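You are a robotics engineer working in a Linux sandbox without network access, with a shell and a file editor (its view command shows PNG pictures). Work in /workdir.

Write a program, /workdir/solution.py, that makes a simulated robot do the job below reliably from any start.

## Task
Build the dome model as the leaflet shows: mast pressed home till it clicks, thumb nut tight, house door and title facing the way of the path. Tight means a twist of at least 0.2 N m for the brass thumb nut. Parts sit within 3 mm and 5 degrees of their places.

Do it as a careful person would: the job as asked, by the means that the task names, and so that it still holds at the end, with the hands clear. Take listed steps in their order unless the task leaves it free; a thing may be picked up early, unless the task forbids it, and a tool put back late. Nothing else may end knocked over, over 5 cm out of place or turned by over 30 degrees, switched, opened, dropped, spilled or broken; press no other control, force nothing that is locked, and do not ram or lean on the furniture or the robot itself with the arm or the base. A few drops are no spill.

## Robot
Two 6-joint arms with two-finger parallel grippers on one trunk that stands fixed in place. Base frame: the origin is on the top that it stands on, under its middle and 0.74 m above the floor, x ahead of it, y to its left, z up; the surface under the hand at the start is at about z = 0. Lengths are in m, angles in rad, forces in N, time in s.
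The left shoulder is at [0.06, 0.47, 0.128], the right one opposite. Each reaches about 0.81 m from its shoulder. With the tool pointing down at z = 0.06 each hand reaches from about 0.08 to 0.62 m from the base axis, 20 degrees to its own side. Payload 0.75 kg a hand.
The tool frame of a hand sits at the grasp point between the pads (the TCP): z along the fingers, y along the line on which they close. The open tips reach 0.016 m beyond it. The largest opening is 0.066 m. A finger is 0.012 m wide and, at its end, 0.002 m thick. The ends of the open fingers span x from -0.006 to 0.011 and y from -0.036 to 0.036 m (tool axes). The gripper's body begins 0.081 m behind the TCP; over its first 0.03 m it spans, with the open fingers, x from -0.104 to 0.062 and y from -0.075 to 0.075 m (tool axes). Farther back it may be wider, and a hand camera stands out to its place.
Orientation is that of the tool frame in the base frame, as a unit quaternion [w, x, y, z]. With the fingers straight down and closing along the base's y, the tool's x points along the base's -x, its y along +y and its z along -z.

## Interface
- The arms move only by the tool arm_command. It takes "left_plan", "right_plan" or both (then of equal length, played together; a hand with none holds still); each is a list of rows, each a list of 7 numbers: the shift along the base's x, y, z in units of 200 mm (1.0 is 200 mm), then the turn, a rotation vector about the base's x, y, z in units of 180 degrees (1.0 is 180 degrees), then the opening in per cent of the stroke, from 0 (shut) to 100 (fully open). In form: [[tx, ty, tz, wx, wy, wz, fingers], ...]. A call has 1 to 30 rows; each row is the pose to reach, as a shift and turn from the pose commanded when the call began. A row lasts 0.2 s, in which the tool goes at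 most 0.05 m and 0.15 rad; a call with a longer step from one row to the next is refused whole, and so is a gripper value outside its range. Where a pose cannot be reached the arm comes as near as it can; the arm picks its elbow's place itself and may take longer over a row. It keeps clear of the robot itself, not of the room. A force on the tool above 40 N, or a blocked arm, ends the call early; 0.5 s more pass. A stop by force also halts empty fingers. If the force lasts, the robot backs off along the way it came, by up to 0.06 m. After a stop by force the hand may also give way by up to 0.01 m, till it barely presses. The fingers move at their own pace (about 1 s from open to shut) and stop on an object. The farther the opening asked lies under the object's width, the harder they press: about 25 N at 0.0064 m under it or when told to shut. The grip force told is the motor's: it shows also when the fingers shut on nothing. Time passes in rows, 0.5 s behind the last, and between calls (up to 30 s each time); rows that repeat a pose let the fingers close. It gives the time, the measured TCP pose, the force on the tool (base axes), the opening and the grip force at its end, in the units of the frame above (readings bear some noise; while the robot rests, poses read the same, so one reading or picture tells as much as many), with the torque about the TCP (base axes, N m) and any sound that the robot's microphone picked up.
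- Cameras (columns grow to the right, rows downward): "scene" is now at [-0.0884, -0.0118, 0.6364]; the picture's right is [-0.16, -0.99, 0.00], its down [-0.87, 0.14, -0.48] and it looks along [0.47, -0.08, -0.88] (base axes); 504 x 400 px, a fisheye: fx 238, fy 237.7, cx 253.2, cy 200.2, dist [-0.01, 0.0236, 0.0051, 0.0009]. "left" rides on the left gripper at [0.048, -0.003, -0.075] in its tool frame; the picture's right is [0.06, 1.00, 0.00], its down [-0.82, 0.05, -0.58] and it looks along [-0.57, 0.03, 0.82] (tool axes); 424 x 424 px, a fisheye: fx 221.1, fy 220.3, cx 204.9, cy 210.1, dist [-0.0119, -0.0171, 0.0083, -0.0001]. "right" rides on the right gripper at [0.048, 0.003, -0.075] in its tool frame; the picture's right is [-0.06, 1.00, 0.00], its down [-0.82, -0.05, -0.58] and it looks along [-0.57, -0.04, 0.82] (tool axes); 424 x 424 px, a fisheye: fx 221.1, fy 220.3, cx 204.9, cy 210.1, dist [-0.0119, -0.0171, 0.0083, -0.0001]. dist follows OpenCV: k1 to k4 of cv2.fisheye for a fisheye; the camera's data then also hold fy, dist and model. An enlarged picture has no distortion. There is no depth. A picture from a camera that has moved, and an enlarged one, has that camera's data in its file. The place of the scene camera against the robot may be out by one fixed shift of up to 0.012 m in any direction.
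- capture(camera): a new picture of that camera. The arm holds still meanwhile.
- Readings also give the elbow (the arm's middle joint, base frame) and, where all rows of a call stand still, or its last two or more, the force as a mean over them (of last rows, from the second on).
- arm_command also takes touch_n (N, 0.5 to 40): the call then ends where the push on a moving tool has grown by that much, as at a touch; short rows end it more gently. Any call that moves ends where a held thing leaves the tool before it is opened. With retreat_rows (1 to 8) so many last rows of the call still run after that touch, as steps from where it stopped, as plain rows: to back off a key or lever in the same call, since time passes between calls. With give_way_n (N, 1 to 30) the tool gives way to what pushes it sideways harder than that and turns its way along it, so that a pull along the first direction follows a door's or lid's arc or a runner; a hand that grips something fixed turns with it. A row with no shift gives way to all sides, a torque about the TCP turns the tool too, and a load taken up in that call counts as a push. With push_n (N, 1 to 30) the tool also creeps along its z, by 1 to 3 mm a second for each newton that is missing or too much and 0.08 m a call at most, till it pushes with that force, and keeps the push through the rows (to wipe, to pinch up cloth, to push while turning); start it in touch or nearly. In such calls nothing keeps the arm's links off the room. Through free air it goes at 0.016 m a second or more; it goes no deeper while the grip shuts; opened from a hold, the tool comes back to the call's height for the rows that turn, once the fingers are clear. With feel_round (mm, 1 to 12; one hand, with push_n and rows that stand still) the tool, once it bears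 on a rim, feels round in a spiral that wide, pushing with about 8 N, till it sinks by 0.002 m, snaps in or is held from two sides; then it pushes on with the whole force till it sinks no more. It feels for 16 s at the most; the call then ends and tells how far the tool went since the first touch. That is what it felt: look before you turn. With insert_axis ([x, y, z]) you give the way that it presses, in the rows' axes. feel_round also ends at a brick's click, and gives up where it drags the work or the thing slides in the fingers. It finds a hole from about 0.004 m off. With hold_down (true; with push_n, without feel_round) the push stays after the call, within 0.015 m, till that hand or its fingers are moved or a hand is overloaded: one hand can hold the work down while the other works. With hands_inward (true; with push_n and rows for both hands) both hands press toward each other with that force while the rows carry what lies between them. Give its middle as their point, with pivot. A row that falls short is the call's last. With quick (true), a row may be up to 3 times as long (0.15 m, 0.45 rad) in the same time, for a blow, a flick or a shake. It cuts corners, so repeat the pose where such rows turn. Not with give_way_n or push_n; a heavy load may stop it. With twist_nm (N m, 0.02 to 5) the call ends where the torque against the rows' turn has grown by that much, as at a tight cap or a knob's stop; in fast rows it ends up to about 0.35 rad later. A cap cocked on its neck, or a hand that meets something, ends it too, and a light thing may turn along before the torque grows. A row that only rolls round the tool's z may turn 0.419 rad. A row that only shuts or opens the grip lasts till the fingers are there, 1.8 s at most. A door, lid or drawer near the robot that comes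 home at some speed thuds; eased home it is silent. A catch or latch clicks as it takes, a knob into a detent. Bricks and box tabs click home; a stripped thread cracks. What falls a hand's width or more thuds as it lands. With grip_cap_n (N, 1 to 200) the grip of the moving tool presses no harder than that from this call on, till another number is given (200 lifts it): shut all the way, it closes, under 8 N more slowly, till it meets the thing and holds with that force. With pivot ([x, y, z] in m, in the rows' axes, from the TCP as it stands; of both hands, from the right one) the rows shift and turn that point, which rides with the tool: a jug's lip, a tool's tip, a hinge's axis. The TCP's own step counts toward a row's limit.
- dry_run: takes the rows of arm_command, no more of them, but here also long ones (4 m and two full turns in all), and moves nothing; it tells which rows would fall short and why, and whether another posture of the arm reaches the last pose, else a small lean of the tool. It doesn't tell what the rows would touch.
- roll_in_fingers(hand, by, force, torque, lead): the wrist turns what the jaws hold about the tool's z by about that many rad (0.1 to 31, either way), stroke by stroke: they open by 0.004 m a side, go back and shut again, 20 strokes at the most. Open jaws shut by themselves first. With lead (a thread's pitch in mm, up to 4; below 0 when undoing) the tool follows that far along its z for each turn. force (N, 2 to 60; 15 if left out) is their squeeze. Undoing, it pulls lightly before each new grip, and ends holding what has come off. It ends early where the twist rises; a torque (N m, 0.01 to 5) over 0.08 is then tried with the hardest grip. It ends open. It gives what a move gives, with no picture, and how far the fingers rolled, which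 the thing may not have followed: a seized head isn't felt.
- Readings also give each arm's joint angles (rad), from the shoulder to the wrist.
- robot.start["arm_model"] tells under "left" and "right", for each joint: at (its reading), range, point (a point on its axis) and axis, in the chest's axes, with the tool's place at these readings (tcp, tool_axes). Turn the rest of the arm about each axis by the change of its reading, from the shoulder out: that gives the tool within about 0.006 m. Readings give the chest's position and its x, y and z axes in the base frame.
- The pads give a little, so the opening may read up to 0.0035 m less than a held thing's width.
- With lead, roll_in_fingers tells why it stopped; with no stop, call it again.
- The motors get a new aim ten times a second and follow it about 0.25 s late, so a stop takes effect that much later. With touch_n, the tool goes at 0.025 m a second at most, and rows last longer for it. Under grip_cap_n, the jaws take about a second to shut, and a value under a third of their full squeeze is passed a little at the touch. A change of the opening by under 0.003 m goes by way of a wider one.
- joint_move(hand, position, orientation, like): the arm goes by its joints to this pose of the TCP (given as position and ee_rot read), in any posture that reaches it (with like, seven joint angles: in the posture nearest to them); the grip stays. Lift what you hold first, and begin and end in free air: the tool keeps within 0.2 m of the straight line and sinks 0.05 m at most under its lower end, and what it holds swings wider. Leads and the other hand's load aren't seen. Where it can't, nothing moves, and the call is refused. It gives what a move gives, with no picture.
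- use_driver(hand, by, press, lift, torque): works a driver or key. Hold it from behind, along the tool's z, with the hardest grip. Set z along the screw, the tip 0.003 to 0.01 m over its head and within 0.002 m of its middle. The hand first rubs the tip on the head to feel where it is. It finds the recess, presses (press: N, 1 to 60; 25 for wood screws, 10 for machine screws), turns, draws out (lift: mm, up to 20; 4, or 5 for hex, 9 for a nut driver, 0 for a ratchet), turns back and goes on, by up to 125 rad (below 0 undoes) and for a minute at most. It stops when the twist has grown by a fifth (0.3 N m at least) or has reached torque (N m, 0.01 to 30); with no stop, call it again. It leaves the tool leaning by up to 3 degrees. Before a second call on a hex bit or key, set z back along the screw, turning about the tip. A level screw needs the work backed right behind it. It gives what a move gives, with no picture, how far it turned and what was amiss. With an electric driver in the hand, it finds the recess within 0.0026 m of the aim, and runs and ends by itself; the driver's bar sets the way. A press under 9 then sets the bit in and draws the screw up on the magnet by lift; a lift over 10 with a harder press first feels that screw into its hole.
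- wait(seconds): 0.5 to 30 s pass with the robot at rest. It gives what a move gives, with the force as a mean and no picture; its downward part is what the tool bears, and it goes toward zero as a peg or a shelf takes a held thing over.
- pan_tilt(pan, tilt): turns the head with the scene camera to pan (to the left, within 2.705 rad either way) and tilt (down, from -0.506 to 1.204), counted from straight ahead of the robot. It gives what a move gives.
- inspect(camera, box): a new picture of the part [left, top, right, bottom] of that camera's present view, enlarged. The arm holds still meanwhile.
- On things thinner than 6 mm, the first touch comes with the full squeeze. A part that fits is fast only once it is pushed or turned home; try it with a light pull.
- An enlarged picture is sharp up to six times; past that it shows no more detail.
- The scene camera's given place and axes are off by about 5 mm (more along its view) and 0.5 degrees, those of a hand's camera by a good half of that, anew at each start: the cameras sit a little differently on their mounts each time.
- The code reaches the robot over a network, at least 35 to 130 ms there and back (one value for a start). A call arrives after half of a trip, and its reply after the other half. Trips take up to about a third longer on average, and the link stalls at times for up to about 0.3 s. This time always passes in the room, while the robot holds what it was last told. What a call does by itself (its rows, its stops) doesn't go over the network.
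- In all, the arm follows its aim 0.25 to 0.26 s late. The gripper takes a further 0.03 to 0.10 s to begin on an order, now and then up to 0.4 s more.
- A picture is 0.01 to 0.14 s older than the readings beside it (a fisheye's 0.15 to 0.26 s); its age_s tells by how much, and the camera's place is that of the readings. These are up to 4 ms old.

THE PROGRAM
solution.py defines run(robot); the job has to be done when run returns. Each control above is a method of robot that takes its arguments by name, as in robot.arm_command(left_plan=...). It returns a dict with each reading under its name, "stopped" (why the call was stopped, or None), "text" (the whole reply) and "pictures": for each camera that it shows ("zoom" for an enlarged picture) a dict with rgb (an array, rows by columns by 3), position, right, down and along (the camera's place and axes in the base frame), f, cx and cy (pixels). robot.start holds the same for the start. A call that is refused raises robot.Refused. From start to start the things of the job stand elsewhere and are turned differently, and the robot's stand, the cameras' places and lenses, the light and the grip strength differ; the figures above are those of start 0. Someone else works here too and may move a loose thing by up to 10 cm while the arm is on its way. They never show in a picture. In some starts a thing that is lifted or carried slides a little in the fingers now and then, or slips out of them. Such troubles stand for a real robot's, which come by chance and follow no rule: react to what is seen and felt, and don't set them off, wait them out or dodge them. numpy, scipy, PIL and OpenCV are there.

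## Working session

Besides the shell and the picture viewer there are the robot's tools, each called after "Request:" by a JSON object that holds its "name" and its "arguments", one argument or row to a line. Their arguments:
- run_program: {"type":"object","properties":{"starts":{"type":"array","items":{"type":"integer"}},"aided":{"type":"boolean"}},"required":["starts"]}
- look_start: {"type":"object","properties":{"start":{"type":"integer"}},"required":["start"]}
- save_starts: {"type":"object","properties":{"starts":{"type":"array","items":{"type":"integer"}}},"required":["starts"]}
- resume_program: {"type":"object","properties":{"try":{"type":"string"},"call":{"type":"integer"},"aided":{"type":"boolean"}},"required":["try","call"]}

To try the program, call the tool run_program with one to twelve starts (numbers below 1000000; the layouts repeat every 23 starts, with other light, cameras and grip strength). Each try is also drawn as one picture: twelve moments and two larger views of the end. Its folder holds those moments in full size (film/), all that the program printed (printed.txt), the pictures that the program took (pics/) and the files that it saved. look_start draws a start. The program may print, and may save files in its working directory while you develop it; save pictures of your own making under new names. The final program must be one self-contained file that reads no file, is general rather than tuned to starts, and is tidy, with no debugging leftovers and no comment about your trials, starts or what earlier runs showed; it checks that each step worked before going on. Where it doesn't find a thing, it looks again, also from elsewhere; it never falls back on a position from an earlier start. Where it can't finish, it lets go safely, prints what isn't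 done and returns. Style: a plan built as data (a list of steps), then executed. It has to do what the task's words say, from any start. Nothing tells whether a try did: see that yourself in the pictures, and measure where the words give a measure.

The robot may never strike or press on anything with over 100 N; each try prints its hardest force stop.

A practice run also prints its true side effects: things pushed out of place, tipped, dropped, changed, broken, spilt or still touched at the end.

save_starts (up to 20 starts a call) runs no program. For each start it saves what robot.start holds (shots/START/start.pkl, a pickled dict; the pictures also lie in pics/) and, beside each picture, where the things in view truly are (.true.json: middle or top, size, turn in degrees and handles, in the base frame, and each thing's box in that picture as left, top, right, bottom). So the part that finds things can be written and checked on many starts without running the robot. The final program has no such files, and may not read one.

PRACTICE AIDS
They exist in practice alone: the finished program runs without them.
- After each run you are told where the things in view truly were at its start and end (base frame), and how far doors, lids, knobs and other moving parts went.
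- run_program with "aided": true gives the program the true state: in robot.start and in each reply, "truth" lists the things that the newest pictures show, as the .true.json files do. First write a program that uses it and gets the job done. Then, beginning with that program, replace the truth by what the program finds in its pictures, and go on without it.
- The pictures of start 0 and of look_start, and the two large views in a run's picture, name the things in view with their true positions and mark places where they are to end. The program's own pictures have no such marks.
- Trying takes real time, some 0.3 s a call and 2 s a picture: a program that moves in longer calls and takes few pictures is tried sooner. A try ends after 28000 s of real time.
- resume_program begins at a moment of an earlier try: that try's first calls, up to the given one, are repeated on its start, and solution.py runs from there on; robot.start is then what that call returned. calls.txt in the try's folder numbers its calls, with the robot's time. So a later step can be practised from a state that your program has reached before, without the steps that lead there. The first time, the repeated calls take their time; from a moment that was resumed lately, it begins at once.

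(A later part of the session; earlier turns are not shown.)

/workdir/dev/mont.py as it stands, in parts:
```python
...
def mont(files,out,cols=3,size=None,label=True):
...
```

Request:
{"name": "run_program", "arguments": {
  "starts": [100,101,102,103,104,105,106,107,108,109,110,111],
  "aided": false
}}

```text
start 100: the program ran to its end; ended at 2527 s after 2269 calls; force stops 0; side effects: none; picture: runs/037_start100/film.png
truly, at the start (base frame, m): site board middle [0.233, 0.056, 0.018], turned -96.0 degrees; plywood rib middle [0.188, 0.297, 0.074], turned -87.0 degrees; plywood rib middle [0.222, 0.298, 0.074], turned -87.0 degrees; plywood rib middle [0.256, 0.3, 0.074], turned -87.0 degrees; plywood rib middle [0.29, 0.301, 0.074], turned -87.0 degrees; plywood rib middle [0.323, 0.303, 0.074], turned -87.0 degrees; plywood rib middle [0.358, 0.304, 0.074], turned -87.0 degrees; plywood rib middle [0.392, 0.306, 0.074], turned -87.0 degrees; plywood rib middle [0.425, 0.308, 0.074], turned -87.0 degrees; green model tree middle [0.323, 0.298, 0.047], turned 90.0 degrees; green model tree middle [0.388, 0.518, 0.038], turned 67.0 degrees; red model tree middle [0.356, 0.46, 0.047], turned 110.0 degrees; title plate middle [0.2, 0.435, 0.026], turned -90.0 degrees; model house middle [0.444, 0.033, 0.023], turned 118.0 degrees; crown hub middle [0.129, -0.17, 0.009], turned -165.0 degrees; clamp disc middle [0.142, -0.261, 0.004], turned -34.0 degrees
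truly, at the end (base frame, m): site board middle [0.233, 0.056, 0.018], turned -96.0 degrees; plywood rib middle [0.251, -0.005, 0.085], turned -74.0 degrees; plywood rib middle [0.289, 0.025, 0.085], turned -29.0 degrees; plywood rib middle [0.204, 0.0, 0.085], turned -119.0 degrees; plywood rib middle [0.294, 0.073, 0.085], turned 16.0 degrees; plywood rib middle [0.173, 0.038, 0.085], turned -164.0 degrees; plywood rib middle [0.264, 0.111, 0.085], turned 61.0 degrees; plywood rib middle [0.178, 0.086, 0.085], turned 151.0 degrees; plywood rib middle [0.216, 0.116, 0.085], turned 106.0 degrees; green model tree middle [0.357, 0.168, 0.058], turned -167.0 degrees; green model tree middle [0.33, -0.082, 0.058], turned -86.0 degrees; red model tree middle [0.137, 0.193, 0.058], turned 34.0 degrees; title plate middle [0.102, -0.039, 0.037], turned -96.0 degrees; model house middle [0.183, 0.061, 0.043], turned -96.0 degrees; crown hub middle [0.234, 0.055, 0.142], turned -95.0 degrees; clamp disc middle [0.233, 0.056, 0.155], turned -72.0 degrees
The dome model is built.

start 101: the program ran to its end; ended at 1760 s after 1555 calls; force stops 0; side effects: none; picture: runs/037_start101/film.png
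truly, at the start (base frame, m): site board middle [0.267, 0.01, 0.018], turned -178.0 degrees; plywood rib middle [0.24, 0.255, 0.074], turned -85.0 degrees; plywood rib middle [0.274, 0.258, 0.074], turned -85.0 degrees; plywood rib middle [0.308, 0.261, 0.074], turned -85.0 degrees; plywood rib middle [0.342, 0.264, 0.074], turned -85.0 degrees; plywood rib middle [0.375, 0.266, 0.074], turned -85.0 degrees; plywood rib middle [0.409, 0.269, 0.074], turned -85.0 degrees; plywood rib middle [0.443, 0.272, 0.074], turned -85.0 degrees; plywood rib middle [0.477, 0.275, 0.074], turned -85.0 degrees; green model tree middle [0.195, 0.405, 0.017], turned 67.0 degrees; green model tree middle [0.216, 0.491, 0.038], turned -57.0 degrees; red model tree middle [0.48, 0.456, 0.038], turned 101.0 degrees; title plate middle [0.25, 0.385, 0.026], turned -90.0 degrees; model house middle [0.124, -0.21, 0.023], turned 92.0 degrees; crown hub middle [0.215, -0.207, 0.009], turned 108.0 degrees; clamp disc middle [0.294, -0.255, 0.004], turned -174.0 degrees
truly, at the end (base frame, m): site board middle [0.267, 0.01, 0.018], turned -178.0 degrees; plywood rib middle [0.293, -0.047, 0.085], turned -65.0 degrees; plywood rib middle [0.245, -0.049, 0.085], turned -111.0 degrees; plywood rib middle [0.326, -0.012, 0.085], turned -20.0 degrees; plywood rib middle [0.21, -0.016, 0.085], turned -156.0 degrees; plywood rib middle [0.325, 0.036, 0.085], turned 25.0 degrees; plywood rib middle [0.208, 0.032, 0.085], turned 159.0 degrees; plywood rib middle [0.29, 0.069, 0.085], turned 69.0 degrees; plywood rib middle [0.241, 0.067, 0.085], turned 114.0 degrees; green model tree middle [0.396, -0.097, 0.058], turned -169.0 degrees; green model tree middle [0.145, -0.105, 0.058], turned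 71.0 degrees; red model tree middle [0.39, 0.125, 0.058], turned 72.0 degrees; title plate middle [0.156, 0.126, 0.037], turned -178.0 degrees; model house middle [0.265, 0.06, 0.043], turned -178.0 degrees; crown hub middle [0.267, 0.01, 0.142], turned -178.0 degrees; clamp disc middle [0.267, 0.009, 0.155], turned 137.0 degrees
The dome model is built.

start 102: the program ran to its end; ended at 2116 s after 1800 calls; force stops 0; side effects: none; picture: runs/037_start102/film.png
truly, at the start (base frame, m): site board middle [0.249, 0.025, 0.018], turned 170.0 degrees; plywood rib middle [0.262, 0.265, 0.074], turned -91.0 degrees; plywood rib middle [0.296, 0.264, 0.074], turned -91.0 degrees; plywood rib middle [0.33, 0.263, 0.074], turned -91.0 degrees; plywood rib middle [0.364, 0.263, 0.074], turned -91.0 degrees; plywood rib middle [0.398, 0.262, 0.074], turned -91.0 degrees; plywood rib middle [0.432, 0.261, 0.074], turned -91.0 degrees; plywood rib middle [0.466, 0.26, 0.074], turned -91.0 degrees; plywood rib middle [0.5, 0.26, 0.074], turned -91.0 degrees; green model tree middle [0.409, 0.469, 0.038], turned 92.0 degrees; green model tree middle [0.172, 0.384, 0.038], turned 93.0 degrees; red model tree middle [0.504, 0.368, 0.047], turned -64.0 degrees; title plate middle [0.287, 0.378, 0.026], turned -86.0 degrees; model house middle [0.08, -0.246, 0.023], turned -19.0 degrees; crown hub middle [0.23, -0.196, 0.009], turned 141.0 degrees; clamp disc middle [0.202, -0.364, 0.004], turned -24.0 degrees
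truly, at the end (base frame, m): site board middle [0.249, 0.025, 0.018], turned 170.0 degrees; plywood rib middle [0.262, -0.036, 0.085], turned -78.0 degrees; plywood rib middle [0.302, -0.009, 0.085], turned -33.0 degrees; plywood rib middle [0.215, -0.028, 0.085], turned -123.0 degrees; plywood rib middle [0.31, 0.038, 0.085], turned 12.0 degrees; plywood rib middle [0.187, 0.012, 0.085], turned -168.0 degrees; plywood rib middle [0.283, 0.078, 0.085], turned 57.0 degrees; plywood rib middle [0.196, 0.059, 0.085], turned 147.0 degrees; plywood rib middle [0.236, 0.087, 0.085], turned 102.0 degrees; green model tree middle [0.104, -0.061, 0.058], turned 100.0 degrees; green model tree middle [0.353, -0.106, 0.058], turned 59.0 degrees; red model tree middle [0.393, 0.111, 0.058], turned -20.0 degrees; title plate middle [0.165, 0.162, 0.037], turned 170.0 degrees; model house middle [0.258, 0.075, 0.043], turned 169.0 degrees; crown hub middle [0.249, 0.025, 0.142], turned 170.0 degrees; clamp disc middle [0.249, 0.025, 0.155], turned -139.0 degrees
The dome model is built.

start 103: the program ran to its end; ended at 1930 s after 1694 calls; force stops 0; side effects: none; picture: runs/037_start103/film.png
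truly, at the start (base frame, m): site board middle [0.32, -0.076, 0.018], turned 176.0 degrees; plywood rib middle [0.245, 0.163, 0.074], turned -80.0 degrees; plywood rib middle [0.278, 0.169, 0.074], turned -80.0 degrees; plywood rib middle [0.312, 0.175, 0.074], turned -80.0 degrees; plywood rib middle [0.345, 0.181, 0.074], turned -80.0 degrees; plywood rib middle [0.379, 0.187, 0.074], turned -80.0 degrees; plywood rib middle [0.412, 0.193, 0.074], turned -80.0 degrees; plywood rib middle [0.446, 0.198, 0.074], turned -80.0 degrees; plywood rib middle [0.479, 0.204, 0.074], turned -80.0 degrees; green model tree middle [0.209, 0.342, 0.038], turned 44.0 degrees; green model tree middle [0.301, 0.421, 0.038], turned 85.0 degrees; red model tree middle [0.531, 0.398, 0.038], turned 46.0 degrees; title plate middle [0.298, 0.317, 0.026], turned -89.0 degrees; model house middle [0.299, -0.344, 0.023], turned -92.0 degrees; crown hub middle [0.335, -0.533, 0.009], turned 45.0 degrees; clamp disc middle [0.258, -0.421, 0.004], turned -107.0 degrees
truly, at the end (base frame, m): site board middle [0.32, -0.076, 0.018], turned 176.0 degrees; plywood rib middle [0.34, -0.136, 0.085], turned -72.0 degrees; plywood rib middle [0.376, -0.104, 0.085], turned -26.0 degrees; plywood rib middle [0.291, -0.132, 0.085], turned -117.0 degrees; plywood rib middle [0.38, -0.056, 0.085], turned 18.0 degrees; plywood rib middle [0.26, -0.095, 0.085], turned -162.0 degrees; plywood rib middle [0.348, -0.02, 0.085], turned 63.0 degrees; plywood rib middle [0.264, -0.048, 0.085], turned 153.0 degrees; plywood rib middle [0.3, -0.016, 0.085], turned 108.0 degrees; green model tree middle [0.437, -0.196, 0.058], turned -134.0 degrees; green model tree middle [0.186, -0.177, 0.058], turned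 -14.0 degrees; red model tree middle [0.454, 0.025, 0.058], turned -15.0 degrees; title plate middle [0.221, 0.052, 0.037], turned 176.0 degrees; model house middle [0.323, -0.026, 0.043], turned 176.0 degrees; crown hub middle [0.32, -0.076, 0.142], turned 176.0 degrees; clamp disc middle [0.319, -0.076, 0.155], turned -3.0 degrees
The dome model is built.

start 104: the program ran to its end; ended at 1955 s after 1832 calls; force stops 0; side effects: none; picture: runs/037_start104/film.png
truly, at the start (base frame, m): site board middle [0.313, -0.052, 0.018], turned -98.0 degrees; plywood rib middle [0.277, 0.225, 0.074], turned -94.0 degrees; plywood rib middle [0.311, 0.223, 0.074], turned -94.0 degrees; plywood rib middle [0.345, 0.22, 0.074], turned -94.0 degrees; plywood rib middle [0.379, 0.218, 0.074], turned -94.0 degrees; plywood rib middle [0.413, 0.216, 0.074], turned -94.0 degrees; plywood rib middle [0.447, 0.213, 0.074], turned -94.0 degrees; plywood rib middle [0.481, 0.211, 0.074], turned -94.0 degrees; plywood rib middle [0.515, 0.208, 0.074], turned -94.0 degrees; green model tree middle [0.178, 0.395, 0.038], turned -12.0 degrees; green model tree middle [0.469, 0.412, 0.038], turned 170.0 degrees; red model tree middle [0.401, 0.367, 0.047], turned -80.0 degrees; title plate middle [0.25, 0.335, 0.026], turned -90.0 degrees; model house middle [0.308, -0.284, 0.023], turned 101.0 degrees; crown hub middle [0.237, -0.283, 0.009], turned 93.0 degrees; clamp disc middle [0.175, -0.377, 0.004], turned -159.0 degrees
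truly, at the end (base frame, m): site board middle [0.313, -0.052, 0.018], turned -98.0 degrees; plywood rib middle [0.329, -0.113, 0.085], turned -76.0 degrees; plywood rib middle [0.367, -0.084, 0.085], turned -31.0 degrees; plywood rib middle [0.281, -0.107, 0.085], turned -121.0 degrees; plywood rib middle [0.374, -0.036, 0.085], turned 14.0 degrees; plywood rib middle [0.252, -0.068, 0.085], turned -167.0 degrees; plywood rib middle [0.345, 0.002, 0.085], turned 59.0 degrees; plywood rib middle [0.259, -0.021, 0.085], turned 148.0 degrees; plywood rib middle [0.297, 0.009, 0.085], turned 104.0 degrees; green model tree middle [0.405, -0.193, 0.058], turned -88.0 degrees; green model tree middle [0.441, 0.057, 0.058], turned 112.0 degrees; red model tree middle [0.22, 0.087, 0.058], turned -128.0 degrees; title plate middle [0.179, -0.142, 0.037], turned -99.0 degrees; model house middle [0.263, -0.045, 0.043], turned -98.0 degrees; crown hub middle [0.313, -0.053, 0.142], turned 84.0 degrees; clamp disc middle [0.313, -0.052, 0.155], turned -36.0 degrees
The dome model is built.

start 105: the program ran to its end; ended at 2008 s after 1797 calls; force stops 0; side effects: none; picture: runs/037_start105/film.png
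truly, at the start (base frame, m): site board middle [0.297, -0.057, 0.018], turned -90.0 degrees; plywood rib middle [0.275, 0.221, 0.074], turned -95.0 degrees; plywood rib middle [0.309, 0.218, 0.074], turned -95.0 degrees; plywood rib middle [0.342, 0.215, 0.074], turned -95.0 degrees; plywood rib middle [0.376, 0.212, 0.074], turned -95.0 degrees; plywood rib middle [0.41, 0.208, 0.074], turned -95.0 degrees; plywood rib middle [0.444, 0.205, 0.074], turned -95.0 degrees; plywood rib middle [0.478, 0.202, 0.074], turned -95.0 degrees; plywood rib middle [0.512, 0.199, 0.074], turned -95.0 degrees; green model tree middle [0.163, 0.148, 0.038], turned 95.0 degrees; green model tree middle [0.147, 0.31, 0.038], turned 119.0 degrees; red model tree middle [0.492, 0.411, 0.038], turned -18.0 degrees; title plate middle [0.255, 0.336, 0.026], turned -91.0 degrees; model house middle [0.201, -0.48, 0.023], turned -31.0 degrees; crown hub middle [0.138, -0.269, 0.009], turned 114.0 degrees; clamp disc middle [0.279, -0.425, 0.004], turned -167.0 degrees
truly, at the end (base frame, m): site board middle [0.297, -0.057, 0.018], turned -90.0 degrees; plywood rib middle [0.321, -0.115, 0.085], turned -67.0 degrees; plywood rib middle [0.355, -0.081, 0.085], turned -22.0 degrees; plywood rib middle [0.321, 0.001, 0.085], turned 68.0 degrees; plywood rib middle [0.273, -0.116, 0.085], turned -113.0 degrees; plywood rib middle [0.355, -0.033, 0.085], turned 23.0 degrees; plywood rib middle [0.239, -0.082, 0.085], turned -158.0 degrees; plywood rib middle [0.238, -0.034, 0.085], turned 157.0 degrees; plywood rib middle [0.272, 0.001, 0.085], turned 112.0 degrees; green model tree middle [0.408, -0.182, 0.058], turned 41.0 degrees; green model tree middle [0.407, 0.069, 0.058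], turned 120.0 degrees; red model tree middle [0.185, 0.068, 0.058], turned -79.0 degrees; title plate middle [0.177, -0.165, 0.037], turned -90.0 degrees; model house middle [0.246, -0.057, 0.043], turned -90.0 degrees; crown hub middle [0.297, -0.058, 0.142], turned -179.0 degrees; clamp disc middle [0.296, -0.058, 0.155], turned -90.0 degrees
The dome model is built.

start 106: the program ran to its end; ended at 1719 s after 1489 calls; force stops 0; side effects: none; picture: runs/037_start106/film.png
truly, at the start (base frame, m): site board middle [0.258, 0.005, 0.018], turned -169.0 degrees; plywood rib middle [0.277, 0.255, 0.074], turned -91.0 degrees; plywood rib middle [0.311, 0.255, 0.074], turned -91.0 degrees; plywood rib middle [0.345, 0.254, 0.074], turned -91.0 degrees; plywood rib middle [0.379, 0.254, 0.074], turned -91.0 degrees; plywood rib middle [0.413, 0.253, 0.074], turned -91.0 degrees; plywood rib middle [0.447, 0.253, 0.074], turned -91.0 degrees; plywood rib middle [0.481, 0.252, 0.074], turned -91.0 degrees; plywood rib middle [0.515, 0.251, 0.074], turned -91.0 degrees; green model tree middle [0.315, 0.456, 0.038], turned 107.0 degrees; green model tree middle [0.393, 0.39, 0.047], turned -38.0 degrees; red model tree middle [0.561, 0.437, 0.038], turned 70.0 degrees; title plate middle [0.194, 0.364, 0.026], turned -88.0 degrees; model house middle [0.252, -0.435, 0.023], turned 70.0 degrees; crown hub middle [0.098, -0.2, 0.009], turned -180.0 degrees; clamp disc middle [0.206, -0.27, 0.004], turned 123.0 degrees
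truly, at the end (base frame, m): site board middle [0.258, 0.005, 0.018], turned -169.0 degrees; plywood rib middle [0.293, -0.047, 0.085], turned -57.0 degrees; plywood rib middle [0.246, -0.056, 0.085], turned -102.0 degrees; plywood rib middle [0.32, -0.008, 0.085], turned -12.0 degrees; plywood rib middle [0.206, -0.03, 0.085], turned -147.0 degrees; plywood rib middle [0.311, 0.04, 0.085], turned 33.0 degrees; plywood rib middle [0.197, 0.018, 0.085], turned 168.0 degrees; plywood rib middle [0.271, 0.067, 0.085], turned 78.0 degrees; plywood rib middle [0.224, 0.058, 0.085], turned 123.0 degrees; green model tree middle [0.155, -0.127, 0.058], turned 81.0 degrees; green model tree middle [0.403, -0.081, 0.058], turned 1.0 degrees; red model tree middle [0.362, 0.138, 0.058], turned 41.0 degrees; title plate middle [0.13, 0.102, 0.037], turned -169.0 degrees; model house middle [0.248, 0.055, 0.043], turned -169.0 degrees; crown hub middle [0.258, 0.005, 0.142], turned -168.0 degrees; clamp disc middle [0.258, 0.005, 0.155], turned 96.0 degrees
The dome model is built.

start 107: the program ran to its end; ended at 1971 s after 1879 calls; force stops 0; side effects: none; picture: runs/037_start107/film.png
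truly, at the start (base frame, m): site board middle [0.239, 0.015, 0.018], turned -93.0 degrees; plywood rib middle [0.177, 0.259, 0.074], turned -92.0 degrees; plywood rib middle [0.211, 0.258, 0.074], turned -92.0 degrees; plywood rib middle [0.245, 0.257, 0.074], turned -92.0 degrees; plywood rib middle [0.279, 0.256, 0.074], turned -92.0 degrees; plywood rib middle [0.313, 0.254, 0.074], turned -92.0 degrees; plywood rib middle [0.347, 0.253, 0.074], turned -92.0 degrees; plywood rib middle [0.381, 0.252, 0.074], turned -92.0 degrees; plywood rib middle [0.414, 0.251, 0.074], turned -92.0 degrees; green model tree middle [0.443, 0.372, 0.047], turned 49.0 degrees; green model tree middle [0.454, 0.04, 0.038], turned 54.0 degrees; red model tree middle [0.245, 0.521, 0.038], turned -70.0 degrees; title plate middle [0.267, 0.387, 0.026], turned -86.0 degrees; model house middle [0.337, -0.425, 0.023], turned 37.0 degrees; crown hub middle [0.239, -0.357, 0.009], turned -8.0 degrees; clamp disc middle [0.213, -0.23, 0.004], turned 7.0 degrees
truly, at the end (base frame, m): site board middle [0.238, 0.019, 0.018], turned -93.0 degrees; plywood rib middle [0.259, -0.041, 0.085], turned -71.0 degrees; plywood rib middle [0.295, -0.008, 0.085], turned -25.0 degrees; plywood rib middle [0.212, -0.039, 0.085], turned -115.0 degrees; plywood rib middle [0.297, 0.04, 0.085], turned 20.0 degrees; plywood rib middle [0.179, -0.003, 0.085], turned -160.0 degrees; plywood rib middle [0.265, 0.076, 0.085], turned 65.0 degrees; plywood rib middle [0.181, 0.045, 0.085], turned 155.0 degrees; plywood rib middle [0.216, 0.078, 0.085], turned 110.0 degrees; green model tree middle [0.355, 0.139, 0.058], turned -3.0 degrees; green model tree middle [0.343, -0.111, 0.058], turned 78.0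 degrees; red model tree middle [0.132, 0.149, 0.058], turned -163.0 degrees; title plate middle [0.113, -0.083, 0.037], turned -93.0 degrees; model house middle [0.188, 0.021, 0.043], turned -92.0 degrees; crown hub middle [0.238, 0.018, 0.142], turned 89.0 degrees; clamp disc middle [0.237, 0.018, 0.155], turned 34.0 degrees
The dome model is built.

start 108: the program ran to its end; ended at 1779 s after 1716 calls; force stops 0; side effects: none; picture: runs/037_start108/film.png
truly, at the start (base frame, m): site board middle [0.33, 0.009, 0.018], turned -87.0 degrees; plywood rib middle [0.235, 0.26, 0.074], turned -93.0 degrees; plywood rib middle [0.269, 0.258, 0.074], turned -93.0 degrees; plywood rib middle [0.303, 0.256, 0.074], turned -93.0 degrees; plywood rib middle [0.337, 0.254, 0.074], turned -93.0 degrees; plywood rib middle [0.371, 0.253, 0.074], turned -93.0 degrees; plywood rib middle [0.405, 0.251, 0.074], turned -93.0 degrees; plywood rib middle [0.439, 0.249, 0.074], turned -93.0 degrees; plywood rib middle [0.472, 0.247, 0.074], turned -93.0 degrees; green model tree middle [0.545, 0.461, 0.038], turned 176.0 degrees; green model tree middle [0.203, 0.19, 0.017], turned -162.0 degrees; red model tree middle [0.305, 0.493, 0.038], turned 129.0 degrees; title plate middle [0.269, 0.371, 0.026], turned -90.0 degrees; model house middle [0.112, -0.338, 0.023], turned 103.0 degrees; crown hub middle [0.362, -0.436, 0.009], turned -105.0 degrees; clamp disc middle [0.246, -0.211, 0.004], turned 126.0 degrees
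truly, at the end (base frame, m): site board middle [0.299, -0.017, 0.018], turned -89.0 degrees; plywood rib middle [0.324, -0.075, 0.085], turned -66.0 degrees; plywood rib middle [0.358, -0.04, 0.085], turned -21.0 degrees; plywood rib middle [0.276, -0.076, 0.085], turned -111.0 degrees; plywood rib middle [0.356, 0.008, 0.085], turned 24.0 degrees; plywood rib middle [0.241, -0.043, 0.085], turned -156.0 degrees; plywood rib middle [0.322, 0.041, 0.085], turned 69.0 degrees; plywood rib middle [0.24, 0.005, 0.085], turned 158.0 degrees; plywood rib middle [0.274, 0.04, 0.085], turned 114.0 degrees; green model tree middle [0.407, 0.111, 0.058], turned 121.0 degrees; green model tree middle [0.412, -0.14, 0.058], turned 121.0 degrees; red model tree middle [0.186, 0.106, 0.058], turned 41.0 degrees; title plate middle [0.181, -0.127, 0.037], turned -88.0 degrees; model house middle [0.249, -0.018, 0.043], turned -89.0 degrees; crown hub middle [0.299, -0.017, 0.142], turned -88.0 degrees; clamp disc middle [0.299, -0.017, 0.155], turned 114.0 degrees
The dome model is built.

start 109: the program ran to its end; ended at 1744 s after 1553 calls; force stops 0; side effects: none; picture: runs/037_start109/film.png
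truly, at the start (base frame, m): site board middle [0.262, 0.024, 0.018], turned -3.0 degrees; plywood rib middle [0.227, 0.273, 0.074], turned -90.0 degrees; plywood rib middle [0.261, 0.273, 0.074], turned -90.0 degrees; plywood rib middle [0.295, 0.273, 0.074], turned -90.0 degrees; plywood rib middle [0.329, 0.273, 0.074], turned -90.0 degrees; plywood rib middle [0.363, 0.273, 0.074], turned -90.0 degrees; plywood rib middle [0.397, 0.272, 0.074], turned -90.0 degrees; plywood rib middle [0.431, 0.272, 0.074], turned -90.0 degrees; plywood rib middle [0.465, 0.272, 0.074], turned -90.0 degrees; green model tree middle [0.338, 0.48, 0.038], turned 94.0 degrees; green model tree middle [0.56, 0.313, 0.038], turned -44.0 degrees; red model tree middle [0.462, 0.156, 0.038], turned -113.0 degrees; title plate middle [0.237, 0.426, 0.026], turned -89.0 degrees; model house middle [0.348, -0.348, 0.023], turned -158.0 degrees; crown hub middle [0.477, -0.126, 0.009], turned 85.0 degrees; clamp disc middle [0.11, -0.257, 0.004], turned -48.0 degrees
truly, at the end (base frame, m): site board middle [0.262, 0.024, 0.018], turned -3.0 degrees; plywood rib middle [0.282, -0.035, 0.085], turned -71.0 degrees; plywood rib middle [0.318, -0.003, 0.085], turned -26.0 degrees; plywood rib middle [0.234, -0.033, 0.085], turned -116.0 degrees; plywood rib middle [0.321, 0.044, 0.085], turned 19.0 degrees; plywood rib middle [0.202, 0.003, 0.085], turned -161.0 degrees; plywood rib middle [0.289, 0.081, 0.085], turned 64.0 degrees; plywood rib middle [0.205, 0.051, 0.085], turned 154.0 degrees; plywood rib middle [0.241, 0.084, 0.085], turned 109.0 degrees; green model tree middle [0.143, 0.142, 0.058], turned 7.0 degrees; green model tree middle [0.394, 0.126, 0.058], turned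 -74.0 degrees; red model tree middle [0.129, -0.079, 0.058], turned -154.0 degrees; title plate middle [0.362, -0.102, 0.037], turned -4.0 degrees; model house middle [0.258, -0.025, 0.043], turned -3.0 degrees; crown hub middle [0.262, 0.024, 0.142], turned 177.0 degrees; clamp disc middle [0.261, 0.023, 0.155], turned -23.0 degrees
The dome model is built.

start 110: the program ran to its end; ended at 1763 s after 1634 calls; force stops 0; side effects: none; picture: runs/037_start110/film.png
truly, at the start (base frame, m): site board middle [0.299, -0.001, 0.018], turned -90.0 degrees; plywood rib middle [0.208, 0.276, 0.074], turned -100.0 degrees; plywood rib middle [0.241, 0.27, 0.074], turned -100.0 degrees; plywood rib middle [0.275, 0.264, 0.074], turned -100.0 degrees; plywood rib middle [0.308, 0.258, 0.074], turned -100.0 degrees; plywood rib middle [0.341, 0.252, 0.074], turned -100.0 degrees; plywood rib middle [0.375, 0.246, 0.074], turned -100.0 degrees; plywood rib middle [0.408, 0.239, 0.074], turned -100.0 degrees; plywood rib middle [0.442, 0.233, 0.074], turned -100.0 degrees; green model tree middle [0.542, 0.302, 0.038], turned -74.0 degrees; green model tree middle [0.443, 0.457, 0.038], turned 92.0 degrees; red model tree middle [0.541, 0.437, 0.038], turned -4.0 degrees; title plate middle [0.241, 0.386, 0.026], turned -90.0 degrees; model house middle [0.212, -0.369, 0.023], turned -174.0 degrees; crown hub middle [0.491, -0.074, 0.009], turned 180.0 degrees; clamp disc middle [0.117, -0.229, 0.004], turned -140.0 degrees
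truly, at the end (base frame, m): site board middle [0.279, -0.014, 0.018], turned -92.0 degrees; plywood rib middle [0.302, -0.073, 0.085], turned -69.0 degrees; plywood rib middle [0.337, -0.04, 0.085], turned -24.0 degrees; plywood rib middle [0.253, -0.072, 0.085], turned -114.0 degrees; plywood rib middle [0.338, 0.008, 0.085], turned 21.0 degrees; plywood rib middle [0.221, -0.037, 0.085], turned -159.0 degrees; plywood rib middle [0.305, 0.043, 0.085], turned 66.0 degrees; plywood rib middle [0.222, 0.011, 0.085], turned 156.0 degrees; plywood rib middle [0.257, 0.044, 0.085], turned 111.0 degrees; green model tree middle [0.394, 0.108, 0.058], turned -82.0 degrees; green model tree middle [0.387, -0.143, 0.058], turned -42.0 degrees; red model tree middle [0.172, 0.114, 0.058], turned -81.0 degrees; title plate middle [0.157, -0.119, 0.037], turned -91.0 degrees; model house middle [0.23, -0.013, 0.043], turned -91.0 degrees; crown hub middle [0.279, -0.014, 0.142], turned -92.0 degrees; clamp disc middle [0.279, -0.014, 0.155], turned -169.0 degrees
The dome model is built.

start 111: the program ran to its end; ended at 1765 s after 1625 calls; force stops 0; side effects: none; picture: runs/037_start111/film.png
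truly, at the start (base frame, m): site board middle [0.354, 0.045, 0.018], turned -180.0 degrees; plywood rib middle [0.255, 0.257, 0.074], turned -90.0 degrees; plywood rib middle [0.289, 0.257, 0.074], turned -90.0 degrees; plywood rib middle [0.323, 0.257, 0.074], turned -90.0 degrees; plywood rib middle [0.357, 0.257, 0.074], turned -90.0 degrees; plywood rib middle [0.391, 0.257, 0.074], turned -90.0 degrees; plywood rib middle [0.425, 0.256, 0.074], turned -90.0 degrees; plywood rib middle [0.459, 0.256, 0.074], turned -90.0 degrees; plywood rib middle [0.493, 0.256, 0.074], turned -90.0 degrees; green model tree middle [0.317, 0.501, 0.038], turned 111.0 degrees; green model tree middle [0.523, 0.464, 0.038], turned 156.0 degrees; red model tree middle [0.467, 0.359, 0.047], turned 143.0 degrees; title plate middle [0.275, 0.378, 0.026], turned -87.0 degrees; model house middle [0.273, -0.149, 0.023], turned 177.0 degrees; crown hub middle [0.161, -0.267, 0.009], turned -70.0 degrees; clamp disc middle [0.226, -0.41, 0.004], turned -149.0 degrees
truly, at the end (base frame, m): site board middle [0.354, 0.045, 0.018], turned -180.0 degrees; plywood rib middle [0.378, -0.013, 0.085], turned -67.0 degrees; plywood rib middle [0.412, 0.021, 0.085], turned -22.0 degrees; plywood rib middle [0.33, -0.013, 0.085], turned -112.0 degrees; plywood rib middle [0.412, 0.069, 0.085], turned 23.0 degrees; plywood rib middle [0.296, 0.021, 0.085], turned -157.0 degrees; plywood rib middle [0.378, 0.103, 0.085], turned 68.0 degrees; plywood rib middle [0.295, 0.069, 0.085], turned 158.0 degrees; plywood rib middle [0.329, 0.103, 0.085], turned 113.0 degrees; green model tree middle [0.48, -0.066, 0.058], turned -10.0 degrees; green model tree middle [0.227, -0.066, 0.058],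 turned 110.0 degrees; red model tree middle [0.479, 0.156, 0.058], turned -170.0 degrees; title plate middle [0.246, 0.165, 0.037], turned -180.0 degrees; model house middle [0.354, 0.095, 0.043], turned 180.0 degrees; crown hub middle [0.354, 0.045, 0.142], turned -180.0 degrees; clamp disc middle [0.354, 0.046, 0.155], turned 115.0 degrees
The dome model is built.
```

```bash
cd /workdir; ls; ls runs | tail -30; ls runs/037_start100; ls runs/037_start100/film; cmp solution.py dev/final_037.py && echo same
```

```text
__pycache__
dev
pics
runs
shots
solution.py
src
start0
v
031_start57
031_start64
032_start32
033_start32
034_start32
035_start64
036_start32
036_start34
036_start36
036_start38
036_start41
036_start47
036_start48
036_start49
036_start53
036_start56
036_start64
036_start66
037_start100
037_start101
037_start102
037_start103
037_start104
037_start105
037_start106
037_start107
037_start108
037_start109
037_start110
037_start111
calls.txt
film
film.png
pics
printed.txt
solution.py
00_0s.png
01_118s.png
02_270s.png
03_472s.png
04_721s.png
05_965s.png
06_1400s.png
07_1700s.png
08_1906s.png
09_2090s.png
10_2324s.png
11_2527s.png
same
```

View /workdir/runs/037_start100/film.png

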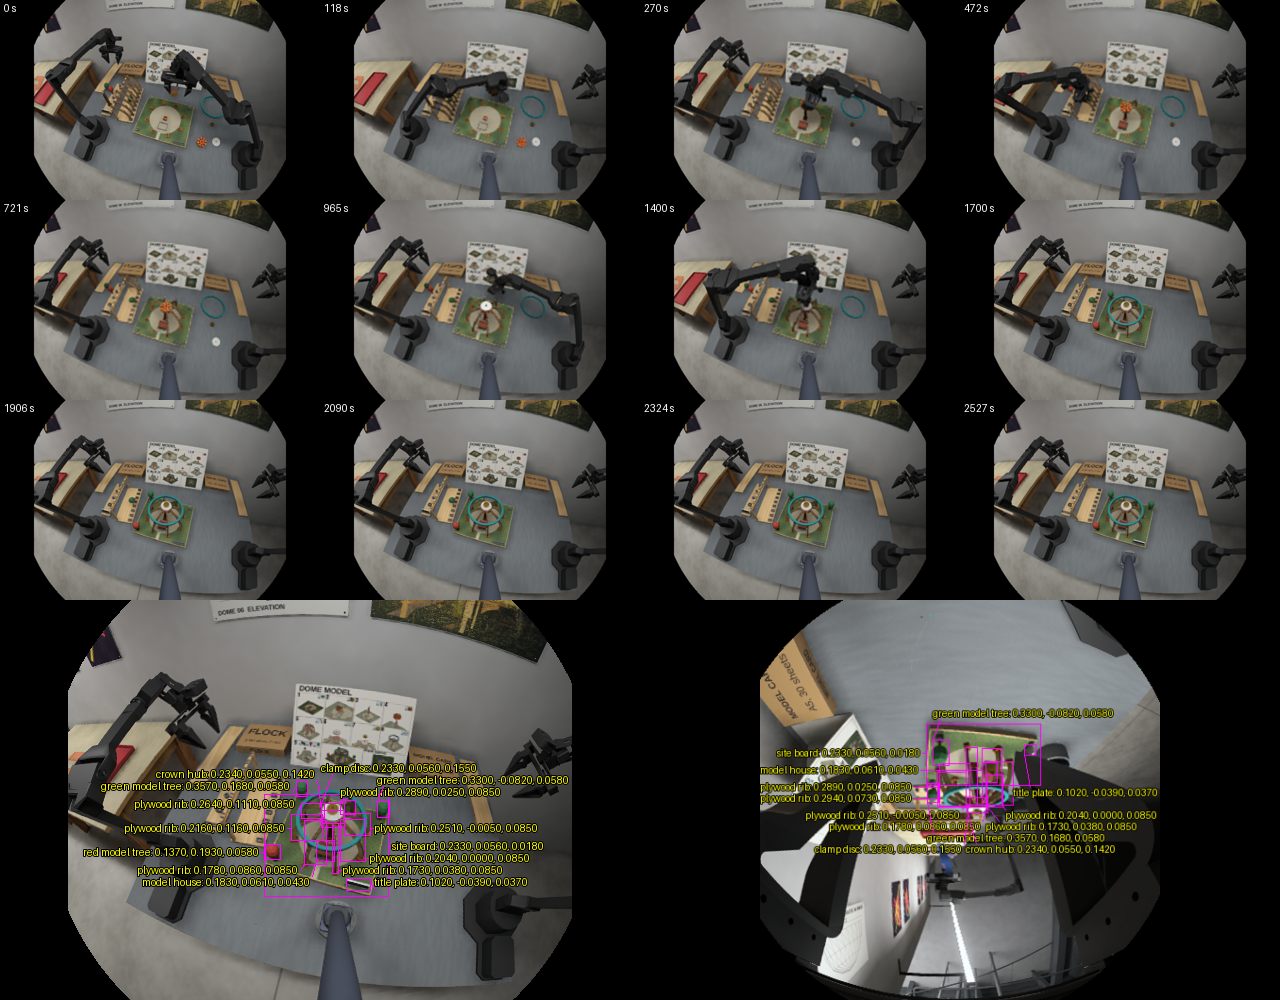

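```bash
cd /workdir/runs; for s in 100 101 102 103 104 105 106 107 108 109 110 111; do echo "== $s: $(wc -l < 037_start$s/calls.txt) calls"; cat 037_start$s/printed.txt | head -8; done; head -20 037_start100/calls.txt; python -c "
from PIL import Image
print(Image.open('037_start100/film.png').size, Image.open('037_start100/film/11_2527s.png').size)"
```

```text
== 100: 2269 calls
The dome model is built.
== 101: 1555 calls
The dome model is built.
== 102: 1800 calls
The dome model is built.
== 103: 1694 calls
The dome model is built.
== 104: 1832 calls
The dome model is built.
== 105: 1797 calls
The dome model is built.
== 106: 1489 calls
The dome model is built.
== 107: 1879 calls
The dome model is built.
== 108: 1716 calls
The dome model is built.
== 109: 1553 calls
The dome model is built.
== 110: 1634 calls
The dome model is built.
== 111: 1625 calls
The dome model is built.
1 3.7 s arm_command
2 5.5 s arm_command
3 6.4 s joint_move
4 8.1 s arm_command
5 11.0 s arm_command
6 12.8 s arm_command
7 13.7 s joint_move
8 13.8 s capture
9 21.3 s inspect
10 22.8 s inspect
11 22.9 s inspect
12 23.1 s inspect
13 23.2 s inspect
14 24.5 s inspect
15 33.0 s inspect
16 44.7 s inspect
17 46.8 s inspect
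18 61.7 s inspect
19 65.2 s inspect
20 66.3 s inspect
(1280, 1000) (640, 400)
```

```bash
cd /workdir/runs; ls 037_start100/pics | wc -l; ls 037_start100/pics | tail -24; tail -25 037_start100/calls.txt; cat ../dev/mont.py
```

```text
1574
956_left.json
956_left.png
957_zoom.json
957_zoom.png
958_zoom.json
958_zoom.png
969_left.json
969_left.png
970_zoom.json
970_zoom.png
971_zoom.json
971_zoom.png
973_left.json
973_left.png
974_zoom.json
974_zoom.png
975_zoom.json
975_zoom.png
988_left.json
988_left.png
989_zoom.json
989_zoom.png
990_zoom.json
990_zoom.png
2245 2508.2 s arm_command
2246 2511.4 s arm_command
2247 2511.6 s capture
2248 2511.7 s inspect
2249 2511.8 s inspect
2250 2513.6 s arm_command
2251 2516.3 s arm_command
2252 2519.0 s arm_command
2253 2521.9 s arm_command
2254 2523.7 s arm_command
2255 2523.8 s capture
2256 2524.0 s inspect
2257 2524.1 s inspect
2258 2524.6 s capture
2259 2524.7 s inspect
2260 2524.8 s inspect
2261 2525.3 s capture
2262 2525.4 s inspect
2263 2525.6 s inspect
2264 2525.9 s capture
2265 2526.1 s inspect
2266 2526.2 s inspect
2267 2526.7 s capture
2268 2526.8 s inspect
2269 2526.9 s inspect
import sys,glob
from PIL import Image, ImageDraw
def mont(files,out,cols=3,size=None,label=True):
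    ims=[Image.open(f).convert('RGB') if isinstance(f,str) else Image.fromarray(f) for f in files]
    if size: ims=[i.resize((size,int(size*i.height/i.width)),Image.LANCZOS) for i in ims]
    w=max(i.width for i in ims);h=max(i.height for i in ims)
    cols=min(cols,len(ims))
    rows=(len(ims)+cols-1)//cols
    M=Image.new('RGB',(w*cols,h*rows))
    for k,i in enumerate(ims):
        M.paste(i,((k%cols)*w,(k//cols)*h))
        if label and isinstance(files[k],str): ImageDraw.Draw(M).text(((k%cols)*w+3,(k//cols)*h+2),'/'.join(files[k].split('/')[-3::2]),fill=(255,255,0))
    M.save(out)
if __name__=='__main__':
    out=sys.argv[1];cols=int(sys.argv[2]);size=int(sys.argv[3]) or None
    mont(sys.argv[4:],out,cols,size)
```

```bash
cd /workdir; grep -n "^def \|^class \|^PLAN\|^    def " solution.py | wc -l; grep -n "^def \|^class \|^PLAN" solution.py; tail -150 solution.py
```

```text
248
28:def rot(vector):
32:def rotvec(R):
36:def squared_up(axes):
42:def cross(a, b):
46:def pose(R=None, t=(0, 0, 0)):
54:def shift(x=0.0, y=0.0, z=0.0):
58:def turn_x(angle):
62:def turn_y(angle):
66:def turn_z(angle):
70:def inv(T):
74:def apply(T, points):
78:def nudge(six):
83:def six_of(T):
87:def norm(v):
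91:def unit(v):
96:def heading(v):
100:def angle_between(a, b):
104:def swing(a, b):
109:def spread(xy, z, tilt, yaw):
114:def spread_about(T, cov):
121:def ball(centre, radius):
138:class Shape:
174:def rectangle(width, depth, z):
178:def circle(radius, z, sides=32):
183:def loft(rings, paint, capped=True):
192:def block(width, depth, low, high, paint):
196:def tube(outer, inner, low, high, paint, sides=32, bore=None):
201:def slab(width, depth, low, high, bevel, paint):
207:def pocket(width, depth, wall, height, flare, lead, paint):
213:def put(faces, x=0.0, y=0.0, z=0.0, yaw=0.0):
224:def board_faces():
239:def rack_faces():
251:def holder_faces():
260:def house_faces():
267:def mast_faces():
272:def hub_faces():
284:def rib_faces():
298:def nut_faces():
304:def title_faces():
310:def tree_faces(paint):
322:def finger_faces(side):
327:def palm_faces():
334:def stand_faces(shoulders):
342:class Kind:
387:def leaflet_faces():
424:def patch(xs, y, zs):
428:def door_shows(door, wall):
434:def print_shows(ground, letters):
446:class Body:
469:class View:
519:def first_hits(tris, rays):
541:def tone(rgb):
547:class Outline:
637:class Fit:
707:def on_table(z):
711:def white_balance(view):
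723:def likeness(tones, paint):
733:def exposure(whole, close):
739:def steps_in(tones):
745:def at_pixels(image, pixels):
751:def silhouette(view, tris, grow=0):
759:class Search:
832:def changes(old, new):
839:class Aspects:
892:class Witness:
935:def angle_about(axis, a, b):
940:def turns_about(axis, angles):
945:def gap_between(here, there):
950:def moved_by(T, six):
954:def tool_reading(reply, side):
959:def camera_reading(picture):
963:class Linkage:
1018:class Trouble(Exception):
1022:class Camera:
1045:class Arm:
1274:class Thing(Body):
1306:class Rig:
1582:def distinct(found, count):
1604:def spare_for(width):
1609:def hand_clouds(gap):
1616:def limb_cloud(arm, q):
1623:def strain(arm, poses):
1634:def body_cost(arm, hand, grasp, rise):
1647:def grasps_of(kind):
1665:class Room:
1693:def room_of(rig, without, arms=()):
1706:def way_to(rig, arm, goal):
1732:class NoRoute(Trouble):
1736:def world_of(place):
1740:class Route:
1841:def hold_for_sliding(rig, stand, by):
1855:def cheapest(costs, own, tolls):
1886:def mm(x=0.0, y=0.0, z=0.0):
1890:def lookout(arm, index):
1896:def sits_at(part, place):
1901:class Builder:
2308:PLAN = [
2324:def execute(plan, builder):
2336:def run(robot):
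            if (stand is self.board or stand.bears(part.middle)) and astray < SLIDE + MM:
                cost, arm, grasp = hold_for_sliding(self.rig, stand, by)
                if arm:
                    options.append((0.3 * cost + 2 * length / SLIDE + cost_after(stand, by), stand, by, arm, grasp))
        return next((option[1:] for option in sorted(options, key=FIRST) if option[0] < np.inf), None)

    def make_room(self, step):
        """Where no route is open, slides the board or the part's stand by a few centimetres; tells whether it did."""
        slide = self.best_slide(step)
        if slide:
            stand, by, arm, grasp = slide
            self.take(stand, arm, grasp)
            first, pulled, moved = arm.hand.at, np.zeros(3), np.zeros(3)
            while norm(by - moved) > 4 * MM and norm(pulled - moved) < 60 * MM and norm(pulled) < 100 * MM:
                pull = unit(by - moved) * min(10 * MM, norm(by - moved))
                arm.slide(pull)
                pulled, moved = pulled + pull, (arm.hand.at - first) * (1, 1, 0)
            stand.T = shift(*moved) @ stand.T
            arm.slide(moved - pulled)
            self.let_go(arm, None)
            self.look_round(self.things[step.part])
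        return bool(slide)

    def fit_part(self, step, spare):
        """Takes the step's part to its seat, by way of other places where one grasp will not do."""
        part = self.things[step.part]
        for thing in (self.things[step.base], part):
            if not thing.known:
                self.hunt(thing.chain()[-1])
        seat, *sockets = self.places_for(step)
        for leg in range(5):
            if part.parent is None:
                part.settle()
            for arm in self.rig.arms:
                if not arm.held:
                    self.park(arm)
            if leg or part not in self.before:
                self.before[part] = self.rig.snapshot()
            back = [self.came_from[part]] if self.rig.holder_of(part) else []
            route = Route(self.rig, part, seat, sockets + back, self.tried[1:], spare)
            if part.fast:
                (arm, grasp, *_), place = route.next_leg(), seat
                self.take(part, arm, grasp)
            else:
                if not self.rig.holder_of(part):
                    self.pick_up(part, route)
                arm, place = self.rig.holder_of(part), self.put(part, route)
            (step.finish if place is seat else Builder.let_go)(self, arm, place)
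            if self.check(part, place, arm) and place is seat:
                return
        raise Trouble(f"the {part.name} does not sit in its place")

    def carry_out(self, step):
        """Tries one step a few times, looking afresh after each trouble; tells whether it is done."""
        self.tried.clear()
        for attempt in range(TRIES):
            try:
                for arm in self.rig.arms * bool(self.trouble):
                    self.back_off(arm)
                if not self.rig.outset:
                    self.survey()
                elif self.trouble:
                    self.look_round(self.things[step.part])
                cramped = attempt and isinstance(self.trouble, NoRoute) and not self.make_room(step)
                self.fit_part(step, SPARE / 2 if cramped else SPARE)
            except Exception as trouble:
                self.trouble = trouble
            else:
                self.trouble = None
                return True
        self.clear_hands()
        return False

    def still_holds(self, step):
        """Whether the step's part is still in its place; if not, the next step begins by looking afresh."""
        part, seats = self.things[step.part], [Place(self.things[step.base], T) for T in step.seats]
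        try:
            if not self.check(part, min(seats, key=lambda seat: norm(world_of(seat)[:3, 3] - part.at)), self.rig.arms[0]):
                raise Trouble(f"the {part.name} has not stayed in its place")
        except Trouble as trouble:
            self.trouble = trouble
            return False
        return True

    def put_aside(self, arm):
        """Sets the held part down where it came from, or else lowers it onto whatever is under it."""
        part = arm.held
        try:
            place = self.put(part, Route(self.rig, part, self.came_from[part]))
        except Trouble:
            place = Place(None, part.world)
            arm.creep(shift(z=-apply(part.world, part.shape.points)[:, 2].min()) @ arm.hand.T, [PAD], -UP)
        self.let_go(arm, place)

    def clear_hands(self):
        """Puts back whatever is still held and takes both hands away from the work."""
        for arm in self.rig.arms:
                self.back_off(arm)
                if arm.held:
                    self.put_aside(arm)
                self.park(arm)


# ---------------------------------------------------------------- the plan, in the leaflet's order

# stage: the leaflet's picture; within one the order is free. seats: where on its base the part may end.
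# finish: what is done once it is there. waits: other sockets in which it may stand on its way.
Step = collections.namedtuple("Step", "stage part base seats finish waits", defaults=[Builder.let_go, ()])

RIB_SEATS = [turn_z(angle * DEG) @ mm(RIB_RADIUS) for angle in RIB_ANGLES]
GREEN_TREE_SEATS = [mm(*place) for place in GREEN_TREES_AT]

PLAN = [
    Step(2, "house", "board", [mm(*HOUSE_AT)]),
    Step(3, "mast", "board", [mm()], Builder.press_home),
    Step(4, "hub", "mast", [mm(z=112.8)]),
    *(Step(5, f"rib {k + 1}", "board", RIB_SEATS) for k in range(8)),
    Step(6, "disc", "mast", [mm(z=131.4)]),
    Step(7, "nut", "mast", [mm(z=138.6)], Builder.screw_down),
    Step(8, "ring", "board", [mm(z=100.4)]),
    Step(9, "red tree", "board", [mm(*RED_TREE_AT)], waits=GREEN_TREE_SEATS),
    Step(9, "green tree 1", "board", GREEN_TREE_SEATS),
    Step(9, "green tree 2", "board", GREEN_TREE_SEATS),
    Step(9, "title", "board", [mm(*TITLE_AT)]),
]
FIRST_LOOSE_STAGE = 8


def execute(plan, builder):
    """Works through the stages and, hands clear, checks the parts that lie loose; returns the steps left undone."""
    for stage, steps in itertools.groupby(plan, key=FIRST):
        for _ in range(ROUNDS):
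            steps = [step for step in steps if not builder.carry_out(step)]
        if steps:
            return steps + [step for step in plan if step.stage > stage]
    builder.clear_hands()
    loose = [step for step in plan if step.stage >= FIRST_LOOSE_STAGE]
    return [step for step in loose if not (builder.still_holds(step) or builder.carry_out(step))]


def run(robot):
    builder = Builder(robot)
    undone = execute(PLAN, builder)
    builder.clear_hands()
    if undone:
        print(f"Not done: {', '.join(step.part for step in undone)}. The last trouble: {builder.trouble}.")
    else:
        print("The dome model is built.")
```

```bash
cd /workdir/dev; cat > endpics.py <<'E'
import sys,glob,re,json,numpy as np
from mont import mont
run=sys.argv[1]; starts=sys.argv[2:]
fs=[]
for s in starts:
    z=sorted(glob.glob(f'../runs/{run}_start{s}/pics/*_zoom.png'),key=lambda f:int(f.split('/')[-1].split('_')[0]))
    fs.append(z[-10])
mont(fs,'../v/a.png',4,400)
E
python endpics.py 037 100 101 102 103 104 105 106 107 108 109 110 111
```

```text
(no output)
```

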